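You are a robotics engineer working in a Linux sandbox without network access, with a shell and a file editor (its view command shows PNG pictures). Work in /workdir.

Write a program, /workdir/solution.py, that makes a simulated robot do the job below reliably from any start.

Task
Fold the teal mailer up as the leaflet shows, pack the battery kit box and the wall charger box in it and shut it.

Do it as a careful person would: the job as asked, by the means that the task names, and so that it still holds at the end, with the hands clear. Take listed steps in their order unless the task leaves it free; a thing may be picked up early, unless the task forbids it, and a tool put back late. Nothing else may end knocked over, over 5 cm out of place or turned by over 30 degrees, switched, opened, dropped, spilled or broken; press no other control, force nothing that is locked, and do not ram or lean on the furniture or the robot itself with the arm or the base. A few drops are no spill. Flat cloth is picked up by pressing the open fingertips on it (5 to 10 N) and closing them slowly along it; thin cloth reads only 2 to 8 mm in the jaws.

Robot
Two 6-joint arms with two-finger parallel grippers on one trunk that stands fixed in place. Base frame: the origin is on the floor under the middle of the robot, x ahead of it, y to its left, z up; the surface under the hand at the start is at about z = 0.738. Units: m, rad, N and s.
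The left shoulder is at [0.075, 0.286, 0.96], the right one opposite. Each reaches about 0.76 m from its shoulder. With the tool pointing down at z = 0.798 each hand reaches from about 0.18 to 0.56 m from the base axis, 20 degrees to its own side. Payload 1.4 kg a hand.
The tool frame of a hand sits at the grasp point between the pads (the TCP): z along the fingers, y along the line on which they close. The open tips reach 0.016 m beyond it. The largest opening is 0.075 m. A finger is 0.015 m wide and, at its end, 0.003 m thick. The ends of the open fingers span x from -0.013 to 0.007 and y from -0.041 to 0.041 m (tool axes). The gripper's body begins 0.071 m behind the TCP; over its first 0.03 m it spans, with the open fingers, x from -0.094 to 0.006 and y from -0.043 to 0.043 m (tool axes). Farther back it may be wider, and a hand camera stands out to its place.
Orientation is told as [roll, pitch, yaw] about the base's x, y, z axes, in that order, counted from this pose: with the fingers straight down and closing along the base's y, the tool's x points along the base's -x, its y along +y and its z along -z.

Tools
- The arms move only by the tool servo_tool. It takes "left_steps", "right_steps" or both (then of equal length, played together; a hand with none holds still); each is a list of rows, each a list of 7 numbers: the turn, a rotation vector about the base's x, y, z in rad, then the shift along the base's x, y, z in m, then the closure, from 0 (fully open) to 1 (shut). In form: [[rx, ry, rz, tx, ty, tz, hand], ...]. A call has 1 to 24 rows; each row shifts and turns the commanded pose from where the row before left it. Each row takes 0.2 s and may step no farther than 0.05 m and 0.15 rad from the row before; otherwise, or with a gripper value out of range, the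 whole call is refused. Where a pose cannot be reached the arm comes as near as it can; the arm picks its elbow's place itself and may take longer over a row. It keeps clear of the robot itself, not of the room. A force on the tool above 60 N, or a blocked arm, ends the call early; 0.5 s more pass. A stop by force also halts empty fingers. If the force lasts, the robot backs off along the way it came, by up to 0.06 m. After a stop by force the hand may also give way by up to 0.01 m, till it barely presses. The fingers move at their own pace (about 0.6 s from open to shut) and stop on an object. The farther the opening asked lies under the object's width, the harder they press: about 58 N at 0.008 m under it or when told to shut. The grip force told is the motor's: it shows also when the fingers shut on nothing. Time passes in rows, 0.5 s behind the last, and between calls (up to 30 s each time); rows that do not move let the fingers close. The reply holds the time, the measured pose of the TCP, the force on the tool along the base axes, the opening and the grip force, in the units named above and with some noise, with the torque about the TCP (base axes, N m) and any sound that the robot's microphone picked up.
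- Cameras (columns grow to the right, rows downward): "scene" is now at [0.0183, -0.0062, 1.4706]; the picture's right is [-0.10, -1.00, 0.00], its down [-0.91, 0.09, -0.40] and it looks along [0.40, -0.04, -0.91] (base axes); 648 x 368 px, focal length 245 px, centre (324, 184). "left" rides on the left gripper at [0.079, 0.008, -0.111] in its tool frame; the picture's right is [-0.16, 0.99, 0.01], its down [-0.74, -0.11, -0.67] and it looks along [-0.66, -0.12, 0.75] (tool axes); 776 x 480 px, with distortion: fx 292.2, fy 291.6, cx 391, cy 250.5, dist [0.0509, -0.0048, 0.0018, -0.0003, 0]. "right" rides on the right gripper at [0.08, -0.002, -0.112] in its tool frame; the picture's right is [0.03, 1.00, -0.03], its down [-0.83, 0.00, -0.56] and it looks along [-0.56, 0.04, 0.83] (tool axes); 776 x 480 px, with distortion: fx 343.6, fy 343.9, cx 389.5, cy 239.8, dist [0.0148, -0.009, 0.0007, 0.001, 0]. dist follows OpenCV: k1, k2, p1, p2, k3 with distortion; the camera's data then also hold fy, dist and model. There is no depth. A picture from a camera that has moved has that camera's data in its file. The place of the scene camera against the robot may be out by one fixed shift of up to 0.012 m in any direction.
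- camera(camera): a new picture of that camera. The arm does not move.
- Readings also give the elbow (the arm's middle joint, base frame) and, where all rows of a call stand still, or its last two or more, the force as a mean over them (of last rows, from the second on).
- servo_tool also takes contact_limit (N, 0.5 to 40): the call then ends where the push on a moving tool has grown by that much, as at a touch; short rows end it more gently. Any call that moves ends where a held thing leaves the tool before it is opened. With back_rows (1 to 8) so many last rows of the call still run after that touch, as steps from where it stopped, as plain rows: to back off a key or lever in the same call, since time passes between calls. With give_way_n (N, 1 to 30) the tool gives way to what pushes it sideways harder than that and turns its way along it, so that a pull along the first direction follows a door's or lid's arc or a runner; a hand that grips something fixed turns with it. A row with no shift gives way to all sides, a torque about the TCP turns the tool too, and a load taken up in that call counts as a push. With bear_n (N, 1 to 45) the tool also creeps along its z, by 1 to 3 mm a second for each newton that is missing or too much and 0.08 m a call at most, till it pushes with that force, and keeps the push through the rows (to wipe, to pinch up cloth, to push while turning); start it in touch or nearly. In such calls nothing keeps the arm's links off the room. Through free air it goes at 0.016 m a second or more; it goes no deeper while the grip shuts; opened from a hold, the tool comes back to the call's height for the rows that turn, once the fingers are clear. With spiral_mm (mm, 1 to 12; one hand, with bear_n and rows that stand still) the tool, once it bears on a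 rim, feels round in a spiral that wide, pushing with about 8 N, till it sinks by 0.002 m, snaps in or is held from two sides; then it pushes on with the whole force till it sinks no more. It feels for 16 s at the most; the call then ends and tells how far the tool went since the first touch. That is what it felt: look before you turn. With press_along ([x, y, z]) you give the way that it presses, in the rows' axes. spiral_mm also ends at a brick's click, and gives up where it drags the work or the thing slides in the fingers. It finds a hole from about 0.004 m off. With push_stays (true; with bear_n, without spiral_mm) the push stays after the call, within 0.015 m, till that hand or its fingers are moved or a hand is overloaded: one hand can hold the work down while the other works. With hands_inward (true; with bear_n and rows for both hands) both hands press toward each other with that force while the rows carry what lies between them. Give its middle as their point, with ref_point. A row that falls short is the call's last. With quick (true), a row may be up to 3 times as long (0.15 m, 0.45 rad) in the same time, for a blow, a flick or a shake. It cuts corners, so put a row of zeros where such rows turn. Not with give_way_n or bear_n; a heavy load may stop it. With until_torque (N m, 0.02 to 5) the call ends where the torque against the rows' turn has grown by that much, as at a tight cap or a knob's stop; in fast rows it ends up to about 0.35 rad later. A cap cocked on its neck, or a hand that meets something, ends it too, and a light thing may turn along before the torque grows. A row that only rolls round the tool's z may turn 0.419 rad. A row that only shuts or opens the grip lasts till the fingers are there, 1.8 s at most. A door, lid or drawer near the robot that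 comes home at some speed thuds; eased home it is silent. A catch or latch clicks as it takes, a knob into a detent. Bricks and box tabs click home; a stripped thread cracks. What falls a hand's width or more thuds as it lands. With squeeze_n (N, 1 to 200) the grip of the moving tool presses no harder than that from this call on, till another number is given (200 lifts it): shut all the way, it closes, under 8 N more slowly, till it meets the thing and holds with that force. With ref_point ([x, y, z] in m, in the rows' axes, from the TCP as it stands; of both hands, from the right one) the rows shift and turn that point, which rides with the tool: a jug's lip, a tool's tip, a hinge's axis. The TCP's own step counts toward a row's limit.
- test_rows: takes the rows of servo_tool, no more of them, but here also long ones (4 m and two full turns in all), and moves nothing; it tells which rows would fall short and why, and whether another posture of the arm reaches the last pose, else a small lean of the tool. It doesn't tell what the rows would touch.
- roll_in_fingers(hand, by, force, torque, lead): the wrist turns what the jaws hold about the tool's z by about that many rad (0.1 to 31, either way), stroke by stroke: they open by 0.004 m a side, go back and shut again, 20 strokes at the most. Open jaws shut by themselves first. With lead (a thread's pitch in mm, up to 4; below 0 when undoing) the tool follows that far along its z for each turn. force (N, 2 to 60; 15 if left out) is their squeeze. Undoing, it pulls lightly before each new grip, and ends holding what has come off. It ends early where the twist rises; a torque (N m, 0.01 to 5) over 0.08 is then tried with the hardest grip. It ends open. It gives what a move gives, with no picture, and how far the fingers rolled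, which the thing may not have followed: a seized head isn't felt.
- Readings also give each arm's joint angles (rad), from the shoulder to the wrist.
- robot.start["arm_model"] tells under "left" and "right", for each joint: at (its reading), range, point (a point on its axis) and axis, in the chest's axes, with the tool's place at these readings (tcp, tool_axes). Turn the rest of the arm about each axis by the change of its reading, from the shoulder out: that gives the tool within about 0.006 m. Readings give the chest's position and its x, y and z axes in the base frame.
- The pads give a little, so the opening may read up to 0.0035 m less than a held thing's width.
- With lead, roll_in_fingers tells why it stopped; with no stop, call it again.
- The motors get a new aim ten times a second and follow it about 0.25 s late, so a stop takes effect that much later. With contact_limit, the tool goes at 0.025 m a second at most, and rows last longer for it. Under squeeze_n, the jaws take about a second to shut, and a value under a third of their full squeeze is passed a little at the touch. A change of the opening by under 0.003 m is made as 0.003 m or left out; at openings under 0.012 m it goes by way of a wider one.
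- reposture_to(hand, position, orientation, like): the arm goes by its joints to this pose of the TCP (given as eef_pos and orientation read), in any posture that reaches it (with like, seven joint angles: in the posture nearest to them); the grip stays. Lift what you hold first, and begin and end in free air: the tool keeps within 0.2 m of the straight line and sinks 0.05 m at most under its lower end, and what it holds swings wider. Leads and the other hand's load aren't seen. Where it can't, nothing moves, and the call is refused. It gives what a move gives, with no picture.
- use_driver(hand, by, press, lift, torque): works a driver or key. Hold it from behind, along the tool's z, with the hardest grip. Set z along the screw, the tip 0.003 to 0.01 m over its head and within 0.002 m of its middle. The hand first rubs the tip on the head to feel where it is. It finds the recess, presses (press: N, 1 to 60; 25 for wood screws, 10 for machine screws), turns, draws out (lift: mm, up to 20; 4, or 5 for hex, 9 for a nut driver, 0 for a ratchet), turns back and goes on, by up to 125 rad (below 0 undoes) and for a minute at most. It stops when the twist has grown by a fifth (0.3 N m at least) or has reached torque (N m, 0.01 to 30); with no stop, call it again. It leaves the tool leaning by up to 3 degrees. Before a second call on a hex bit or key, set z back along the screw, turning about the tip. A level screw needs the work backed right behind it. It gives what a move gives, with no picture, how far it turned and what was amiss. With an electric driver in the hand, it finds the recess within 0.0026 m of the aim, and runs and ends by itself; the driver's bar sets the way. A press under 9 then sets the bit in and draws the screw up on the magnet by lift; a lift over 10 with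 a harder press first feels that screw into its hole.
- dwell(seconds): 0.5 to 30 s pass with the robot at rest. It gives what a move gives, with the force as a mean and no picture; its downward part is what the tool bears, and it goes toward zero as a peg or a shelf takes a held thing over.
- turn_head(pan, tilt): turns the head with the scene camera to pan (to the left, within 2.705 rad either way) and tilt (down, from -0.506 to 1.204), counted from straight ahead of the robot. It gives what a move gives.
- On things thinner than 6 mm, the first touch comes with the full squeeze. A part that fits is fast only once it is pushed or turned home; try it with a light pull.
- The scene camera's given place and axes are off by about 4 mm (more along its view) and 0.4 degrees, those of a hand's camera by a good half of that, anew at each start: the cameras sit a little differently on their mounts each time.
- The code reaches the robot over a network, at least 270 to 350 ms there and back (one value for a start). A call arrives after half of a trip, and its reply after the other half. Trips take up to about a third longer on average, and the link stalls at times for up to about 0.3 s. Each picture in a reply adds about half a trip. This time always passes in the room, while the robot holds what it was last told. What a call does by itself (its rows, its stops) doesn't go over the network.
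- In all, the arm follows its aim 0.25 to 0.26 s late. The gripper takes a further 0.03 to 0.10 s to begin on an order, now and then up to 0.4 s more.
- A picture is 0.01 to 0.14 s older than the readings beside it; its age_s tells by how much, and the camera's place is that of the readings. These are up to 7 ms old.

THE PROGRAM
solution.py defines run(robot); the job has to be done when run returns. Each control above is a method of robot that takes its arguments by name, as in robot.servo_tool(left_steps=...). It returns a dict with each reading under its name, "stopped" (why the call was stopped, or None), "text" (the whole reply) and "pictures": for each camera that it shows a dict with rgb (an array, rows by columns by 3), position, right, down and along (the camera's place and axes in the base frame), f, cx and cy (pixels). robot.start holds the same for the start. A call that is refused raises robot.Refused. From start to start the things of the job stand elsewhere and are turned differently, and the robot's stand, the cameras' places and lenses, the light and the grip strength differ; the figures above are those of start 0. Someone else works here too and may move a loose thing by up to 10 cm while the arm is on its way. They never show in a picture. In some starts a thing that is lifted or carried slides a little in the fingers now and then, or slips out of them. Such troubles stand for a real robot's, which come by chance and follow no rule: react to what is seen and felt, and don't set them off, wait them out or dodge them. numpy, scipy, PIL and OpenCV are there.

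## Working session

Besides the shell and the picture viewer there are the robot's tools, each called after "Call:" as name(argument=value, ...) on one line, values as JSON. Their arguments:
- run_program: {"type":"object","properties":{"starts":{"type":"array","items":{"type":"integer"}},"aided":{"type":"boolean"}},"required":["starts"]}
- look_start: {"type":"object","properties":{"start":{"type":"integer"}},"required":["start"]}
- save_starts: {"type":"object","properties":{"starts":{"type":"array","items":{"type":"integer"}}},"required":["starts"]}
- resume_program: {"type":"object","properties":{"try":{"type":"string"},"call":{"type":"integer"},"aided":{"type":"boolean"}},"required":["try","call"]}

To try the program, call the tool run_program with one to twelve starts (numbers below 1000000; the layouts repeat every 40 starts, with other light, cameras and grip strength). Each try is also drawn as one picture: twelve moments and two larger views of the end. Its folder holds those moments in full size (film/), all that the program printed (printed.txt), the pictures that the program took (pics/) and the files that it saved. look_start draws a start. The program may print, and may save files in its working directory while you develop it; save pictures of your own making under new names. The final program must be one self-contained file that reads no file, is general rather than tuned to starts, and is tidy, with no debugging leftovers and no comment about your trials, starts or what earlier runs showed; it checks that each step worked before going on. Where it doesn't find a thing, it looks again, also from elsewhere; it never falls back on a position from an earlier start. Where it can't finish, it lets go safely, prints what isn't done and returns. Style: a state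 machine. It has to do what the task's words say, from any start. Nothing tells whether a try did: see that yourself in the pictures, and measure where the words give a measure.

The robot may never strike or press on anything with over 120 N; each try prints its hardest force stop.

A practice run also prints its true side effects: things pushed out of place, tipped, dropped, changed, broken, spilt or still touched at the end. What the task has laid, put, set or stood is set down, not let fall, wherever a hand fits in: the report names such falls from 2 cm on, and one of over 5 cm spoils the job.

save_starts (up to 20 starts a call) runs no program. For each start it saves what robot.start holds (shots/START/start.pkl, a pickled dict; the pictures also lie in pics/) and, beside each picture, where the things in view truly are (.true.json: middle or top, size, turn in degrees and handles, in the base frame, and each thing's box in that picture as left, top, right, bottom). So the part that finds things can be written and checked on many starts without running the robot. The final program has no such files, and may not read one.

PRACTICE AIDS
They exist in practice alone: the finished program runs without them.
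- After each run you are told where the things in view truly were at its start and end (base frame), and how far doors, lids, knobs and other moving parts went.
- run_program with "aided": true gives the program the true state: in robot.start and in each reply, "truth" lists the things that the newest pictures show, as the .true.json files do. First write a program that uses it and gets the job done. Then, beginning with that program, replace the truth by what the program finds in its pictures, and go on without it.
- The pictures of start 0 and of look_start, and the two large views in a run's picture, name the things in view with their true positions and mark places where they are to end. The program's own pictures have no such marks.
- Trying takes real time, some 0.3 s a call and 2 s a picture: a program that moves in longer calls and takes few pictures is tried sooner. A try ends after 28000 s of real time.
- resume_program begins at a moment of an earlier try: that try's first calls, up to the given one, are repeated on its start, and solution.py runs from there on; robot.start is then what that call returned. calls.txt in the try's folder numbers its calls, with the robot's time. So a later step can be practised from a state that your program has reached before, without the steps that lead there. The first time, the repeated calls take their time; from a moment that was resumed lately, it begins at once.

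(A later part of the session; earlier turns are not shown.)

```bash
cd /workdir && cat src/i_room.py src/f_vtable.py
```

```text
# ---------------------------------------------------------------- where things should lie

WORK_PLACE = np.array([0.425, 0.07, 0.0])
FLAT_PLACE = np.array([0.402, 0.11, 4 * DEG])
WORK_LEEWAY = np.array([0.012, 0.07, 5 * DEG])


def laid_out(points, spots):
    """The points, given in a thing's own frame, for each of its spots (x, y, heading)."""
    x, y, heading = np.asarray(spots).T[..., None]
    u, v, z = np.asarray(points).T
    return np.stack(np.broadcast_arrays(x + u * np.cos(heading) - v * np.sin(heading),
                                        y + u * np.sin(heading) + v * np.cos(heading), z), -1)


def spot_of(thing):
    return np.r_[thing.place[:2, 3], thing.heading]


def all_spots(xs, ys, headings):
    return np.stack(np.meshgrid(xs, ys, np.multiply(headings, DEG)), -1).reshape(-1, 3)


def outline_points(m):
    panel, point = (column[(EDGES[3] > 0) & EDGES[4]][::3] for column in EDGES[:2])
    return np.einsum("nij,nj->ni", m.stack[panel, :3, :3], point) + m.stack[panel, :3, 3]


def awkwardness(m, table, spots):
    """How badly the mailer would lie at each spot for the next folds."""
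    def lack(points, wanted):
        return np.maximum(wanted - table.gaps(laid_out(points, spots)).min(1), 0)

    x, y, heading = np.asarray(spots).T
    flat = m.angles["back"] < 16 or m.angles["front"] < 25
    cost = (((spots - (FLAT_PLACE if flat else WORK_PLACE)) / WORK_LEEWAY) ** 2).sum(1)
    if flat:
        # Where the leaflet leaves no room, the flat blank may lie nearer if it is turned away from the robot's deck.
        nearest = np.interp(heading * np.sign(y) / DEG, [-45, -25, 10, 20, 30, 45, 50, 65],
                            [0.5, 0.395, 0.395, 0.385, 0.36, 0.32, 0.32, 0.4])
        cost = np.sqrt(cost) + (np.maximum(nearest - x, 0) / 0.005) ** 2 + (np.maximum(np.abs(y) - 0.22, 0) / 0.02) ** 2
    else:
        beside = [(u, side * v, table.z + z) for side in (1, -1) for u in (-0.02, 0.05) for v, z in ((0.28, 0), (0.33, 0.005))]
        cost += np.minimum(lack(beside, 0) / 0.005, 2) ** 2
    corners = laid_out([(u, v, 0) for u, v in ((-0.05, 0.1), (-0.05, -0.1), (0, 0.15), (0, -0.15))], spots)
    overhang = np.maximum(-sample(table.rim, on_grid(corners)).min(1), 0)
    across = laid_out([(0, v, 0) for v in np.arange(-0.25, 0.25, 0.01)], spots)
    uneven = sample(table.plain, on_grid(across)).min(1) < 0.005
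    return cost + (lack(outline_points(m.at(0, 0, 0)), table.margin) / 0.004) ** 2 + (overhang / 0.005) ** 2 + uneven


def best_spot(m, table):
    spots = all_spots(np.arange(0.305, 0.45, 0.01), np.arange(-0.2, 0.3, 0.015), range(-48, 49, 4))
    return spots[awkwardness(m, table, spots).argmin()]


def sliding_way(m, table, goal):
    """Poses of the mailer from here to the goal, drawn back towards the robot where it would meet something."""
    start, points = spot_of(m), outline_points(m.at(0, 0, 0))
    way = [m]
    for spot in np.linspace(start, goal, 3 + int(np.linalg.norm((goal - start) * [1, 1, 0.25]) / 0.05))[1:-1]:
        nearer = spot - np.outer(np.arange(0, 0.06, 0.005), EX)
        room = np.minimum(table.gaps(laid_out(points, nearer)).min(1), table.margin)
        way.append(m.at(*nearer[(room + 0.2 * nearer[:, 0]).argmax()]))
    return way + [m.at(*goal)]


def working_zone(m, table):
    """For each cell, how far it lies outside the room that the mailer and the hands will need."""
    way = sliding_way(m, table, best_spot(m, table))
    raised = way[-1].bent({wall: max(m.angles[wall], 42) for wall in ("front", "back")})
    way += sliding_way(raised, table, best_spot(raised, table))
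    beside = [way[-1].point("base", x, side * y) for x, y in ((-170, 200), (-70, 390), (100, 390), (300, 260)) for side in (1, -1)]
    return distance_to(np.any([hull(beside)] + [hull(outline_points(now)) for now in way], 0)) - 0.01


def footprint(carton, margin=0.0):
    return [(x * carton.size[0], y * (carton.size[1] + 2 * margin), 0) for x in (-0.5, 0, 0.5) for y in (-0.5, 0, 0.5)]


def taken(mailer, cartons):
    """For each cell, how far it lies from the mailer and the boxes."""
    return distance_to(np.any([hull(apply(mailer.frames[name], PANELS[name].corners)) for name in NAMES]
                              + [hull(apply(carton.place, footprint(carton))) for carton in cartons], 0))


def crowding(carton, spots, distance, margin=0.0):
    """How far a box at each spot would reach into what a map of distances stands for."""
    return np.maximum(-sample(distance, on_grid(laid_out(footprint(carton, margin), spots))).min(1), 0)


def stretch(hand, spots):
    """How far a box at each spot lies beyond where the hand grips it with ease."""
    x, y = (spots[:, :2] - SHOULDER[hand]).T
    return np.hypot(x, y) - 0.46 - 0.1 * np.cos(spots[:, 2] - np.arctan2(y, x)) ** 2


def parking_spots(carton, hand, table, zone, others):
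    """Places for a box outside the working zone, the best first."""
    spots = all_spots(np.arange(0.22, 0.62, 0.02), SIDE[hand] * np.arange(-0.1, 0.7, 0.02), range(-90, 91, 30))
    x, y = (spots[:, :2] - SHOULDER[hand]).T
    cost = (crowding(carton, spots, zone) / 0.01 + crowding(carton, spots, np.minimum(table.plain - 0.003, others - 0.02), 0.015) / 0.002
            + np.maximum(stretch(hand, spots), 0) / 0.01 + np.abs(np.hypot(x, y) - 0.36) / 0.1
            + np.linalg.norm(spots[:, :2] - WORK_PLACE[:2], axis=1) / 0.15)
    chosen = []
    for _ in range(25):
        chosen.append(spots[cost.argmin()])
        cost[np.abs((spots - chosen[-1]) * [1, 1, 0.1]).max(1) < 0.045] = np.inf
    return [flat_pose(x, y, table.z, heading) for x, y, heading in chosen]


def nearer_spot(carton, hand, table, others):
    """A place that a box can slide to in a straight line, and where it can be gripped."""
    moves = all_spots(np.arange(-0.24, 0.05, 0.015), np.arange(-0.21, 0.22, 0.015), range(-60, 61, 15))
    length, start, room = np.hypot(*moves.T[:2]), spot_of(carton), np.minimum(table.plain, others - 0.008)
    cost = (np.maximum(stretch(hand, start + moves), 0) / 0.01 + length / 0.1 + np.abs(moves[:, 2]) * 0.15 / (length + 0.01)
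            + sum(crowding(carton, start + u * moves, room) for u in (0.2, 0.4, 0.6, 0.8, 1)) / 0.008 + 10 * (length < 0.04))
    x, y, heading = start + moves[cost.argmin()]
    return flat_pose(x, y, table.z, heading)


# ---------------------------------------------------------------- the table

def on_grid(points):
    return (np.asarray(points)[..., :2] - GRID[0, 0])[..., ::-1] / CELL


def distance_to(mask):
    """For each cell of the grid, how far outside the mask it lies in m; below nought inside."""
    outside, inside = (cv2.distanceTransform(part.astype(np.uint8), cv2.DIST_L2, 5) for part in (~mask, mask))
    return np.clip(outside - inside, -200, 200) * CELL


def hull(corners):
    mask = np.zeros(GRID.shape[:2], np.uint8)
    return cv2.fillConvexPoly(mask, cv2.convexHull(np.round(on_grid(corners)).astype(np.int32)), 1) > 0


class Table:
    """What the head's camera shows round the flat blank, as distances: to the table's rim, the leaflet, other things."""

    def __init__(self, view, mailer, cartons):
        self.margin = 0.012
        self.z = z = mailer.place[2, 3] - HALF_CARD
        shades = np.log(cv2.GaussianBlur(view.image, (0, 0), 0.6) + 15)
        slope = np.hypot(cv2.Sobel(shades, -1, 1, 0), cv2.Sobel(shades, -1, 0, 1)).max(2) / 8
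        smooth = distance_to(view.from_above(cv2.medianBlur(slope, 3) < 0.02, z) > 0.5) < -0.007
        light, teal = view.from_above(view.light, z), view.from_above(view.teal, z)
        warmth = view.from_above(shades[..., 0] - shades[..., 2], z)
        blank = distance_to(np.any([hull(apply(mailer.frames[name], PANELS[name].corners)) for name in NAMES], 0))
        known = np.min([blank] + [distance_to(hull(view.on_level(view.project(carton.points(FLANKS)), z))) - 0.01
                                  for carton in cartons], 0)
        beside = smooth & (blank > 0) & (blank < 0.07)
        labels = cv2.connectedComponents((smooth & (known > 0)).astype(np.uint8))[1]
        patches = [labels == k for k in np.unique(labels[(distance_to(labels == 0) > 0.018) & (GRID[..., 0] > 0.19)])]
        patches = [patch for patch in patches if patch.sum() > 100 and np.median(light[patch]) > 0.8 * np.median(light[beside])
                   and abs(np.median(warmth[patch]) - np.median(warmth[beside])) < 0.15]
        own = np.vstack([GRID[patch] for patch in patches if (patch & beside).any()]
                        + [thing.place[:2, 3] for thing in (mailer, *cartons)])
        tops = [hull(cv2.boxPoints(cv2.minAreaRect(own.astype(np.float32))))] + [hull(GRID[patch]) for patch in patches]
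        self.rim = -distance_to(np.maximum.accumulate(distance_to(distance_to(np.any(tops, 0)) < 0.035) < -0.02, 0))
        bare = distance_to(np.any(patches + [known < 0.012], 0))
        things = distance_to(distance_to((bare > 0.015) & (self.rim > 0)) < -0.013) - 0.013
        pictured = distance_to((teal > 0.2) & (blank > 0.02) & (blank < 0.25) & (self.rim > 0.3)) < -0.012
        board = (bare > 0.017) & (distance_to(pictured) < 0.13)
        self.leaflet = distance_to(hull(GRID[board]) if board.any() else board)
        self.things = distance_to((things < 0) & (self.leaflet > 0.02))
        self.plain = np.min([distance_to(bare > 0.012), self.rim, self.leaflet], 0)

    def gaps(self, points):
        """How far points lie from the low things and from the leaflet, which leans back."""
        height = points[..., 2] - self.z
        low = sample(self.things, on_grid(points))
        leaflet = sample(self.leaflet, on_grid(points[..., :2] - 0.35 * height[..., None] * unit(points[..., :2])))
        return np.minimum(*(np.where(height < top, aside, np.maximum(aside, height - top))
                            for aside, top in ((low, 0.02), (leaflet, 0.28))))

    def gap(self, balls):
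        return (self.gaps(balls[None])[0] - balls[:, 3]).min()
```

```bash
cd /workdir && awk '($1>=70 && $1<79) || ($1>=130 && $1<145)' runs/093_start9/moves.txt | cut -c1-150; echo; awk '($1>=85 && $1<127)' runs/093_start23/moves.txt | cut -c1-150; sed -n 108,116p runs/093_start23/calls.txt; echo; awk '($1>=158 && $1<179)' runs/093_start1/moves.txt | cut -c1-150
```

```text
71 |r 347,-124,40 e-0.8,1.8,3.3 F1,0,2 p0,0,0 w34.0 q1.21
75 |r 288,-211,62 e1.6,-0.8,-4.2 F1,0,-1 p0,0,0 w34.0 q1.83
134 |l -1,134,2 e-1.4,-1.0,-0.4 F-2,-0,9 p0,0,-8 w0.0 q1.25 |r 0,-136,3 e0.2,-0.8,-0.3 F1,-0,10 p0,0,-8 w0.0 q1.41
135 |l -116,46,3 e1.8,1.6,0.4 F3,4,5 p-2,-3,-8 w0.0 q2.20 |r 61,-146,2 e-21.6,-9.7,-0.6 F-7,-4,10 p3,2,-8 w0.0 q1.48
136 |l -117,45,3 e0.4,0.5,0.3 F4,4,6 p-3,-4,-8 w0.0 q2.20 |r 68,-144,2 e-13.9,-7.6,-0.9 F-6,-5,10 p5,2,-8 w0.0 q1.48
137 |l -118,45,3 e-0.1,0.0,0.1 F4,4,6 p-3,-4,-8 w0.0 q2.20 |r 70,-144,2 e-11.8,-7.2,-1.2 F-8,-4,9 p7,2,-8 w0.0 q1.47
138 |l -120,25,3 e-2.3,-19.8,-0.3 F5,2,8 p-3,-4,-8 w0.0 q2.21 |r 71,-144,2 e-11.3,-7.3,-1.0 F-10,-5,9 p8,3,-8 w0.0 q1.47
139 |l -121,24,3 e-2.8,-20.3,-0.3 F4,1,7 p-3,-2,-8 w0.0 q2.21 |r 95,-137,2 e13.1,-0.7,-0.6 F-7,-5,7 p10,3,-8 w0.0 q1.47
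140 |l -113,43,39 e5.0,-1.4,0.8 F0,0,-1 p0,0,0 w0.0 q2.15 |r 89,-135,36 e6.2,1.5,-1.7 F0,-0,-2 p0,0,0 w0.0 q1.44

92 |r 325,-278,39 e-2.3,2.5,3.3 F-5,-3,1 p0,0,0 w33.9 q0.61
97 |r 211,-355,64 e-0.5,-0.8,-2.1 F-1,-1,-2 p0,0,0 w33.9 q1.77
105 |r 195,-353,35 e-6.4,-3.4,-4.6 F6,4,-1 p0,0,0 w75.0 q0.75
109 |r 198,-352,2 e-3.9,-2.2,-5.4 F-1,-1,1 p0,0,0 w75.0 q0.79
114 |r 203,-348,57 e1.8,1.2,-0.3 F0,-1,-2 p0,0,0 w39.8 q0.69
118 |r 11,-857,17 e-4.7,2.0,-1.9 F0,0,1 p0,0,0 w39.8 q2.06
120 |r 17,-861,9 e0.9,-2.1,2.6 F0,-1,2 p0,0,0 w39.8 q2.06
122 |r 22,-864,47 e6.2,-4.8,4.8 F-1,-1,-2 p0,0,0 w56.0 q2.02
108 202.1 s servo_tool
109 203.6 s servo_tool
110 204.8 s servo_tool
111 205.9 s servo_tool
112 207.0 s servo_tool
113 210.0 s servo_tool
114 211.9 s servo_tool
115 217.0 s servo_tool
116 218.0 s servo_tool

162 |l 95,47,3 e-1.8,2.3,0.0 F1,2,27 p0,0,-22 w59.6 q1.90
165 |l 95,47,3 e-1.9,2.3,-0.1 F-0,2,26 p0,0,-22 w59.6 q1.90 |r -120,-47,8 e-1.4,-1.7,0.1 F0,-0,2 p0,0,0 w46.5 q1.98
171 |l 89,47,3 e-7.1,2.3,0.4 F-1,0,24 p0,0,-22 w59.6 q1.89 |r -137,-47,24 e2.5,-1.8,1.5 F3,0,-1 p0,0,0 w30.5 q2.06
172 |l 97,42,39 e0.3,-2.6,1.1 F-0,-2,-2 p0,0,0 w59.6 q1.86
```

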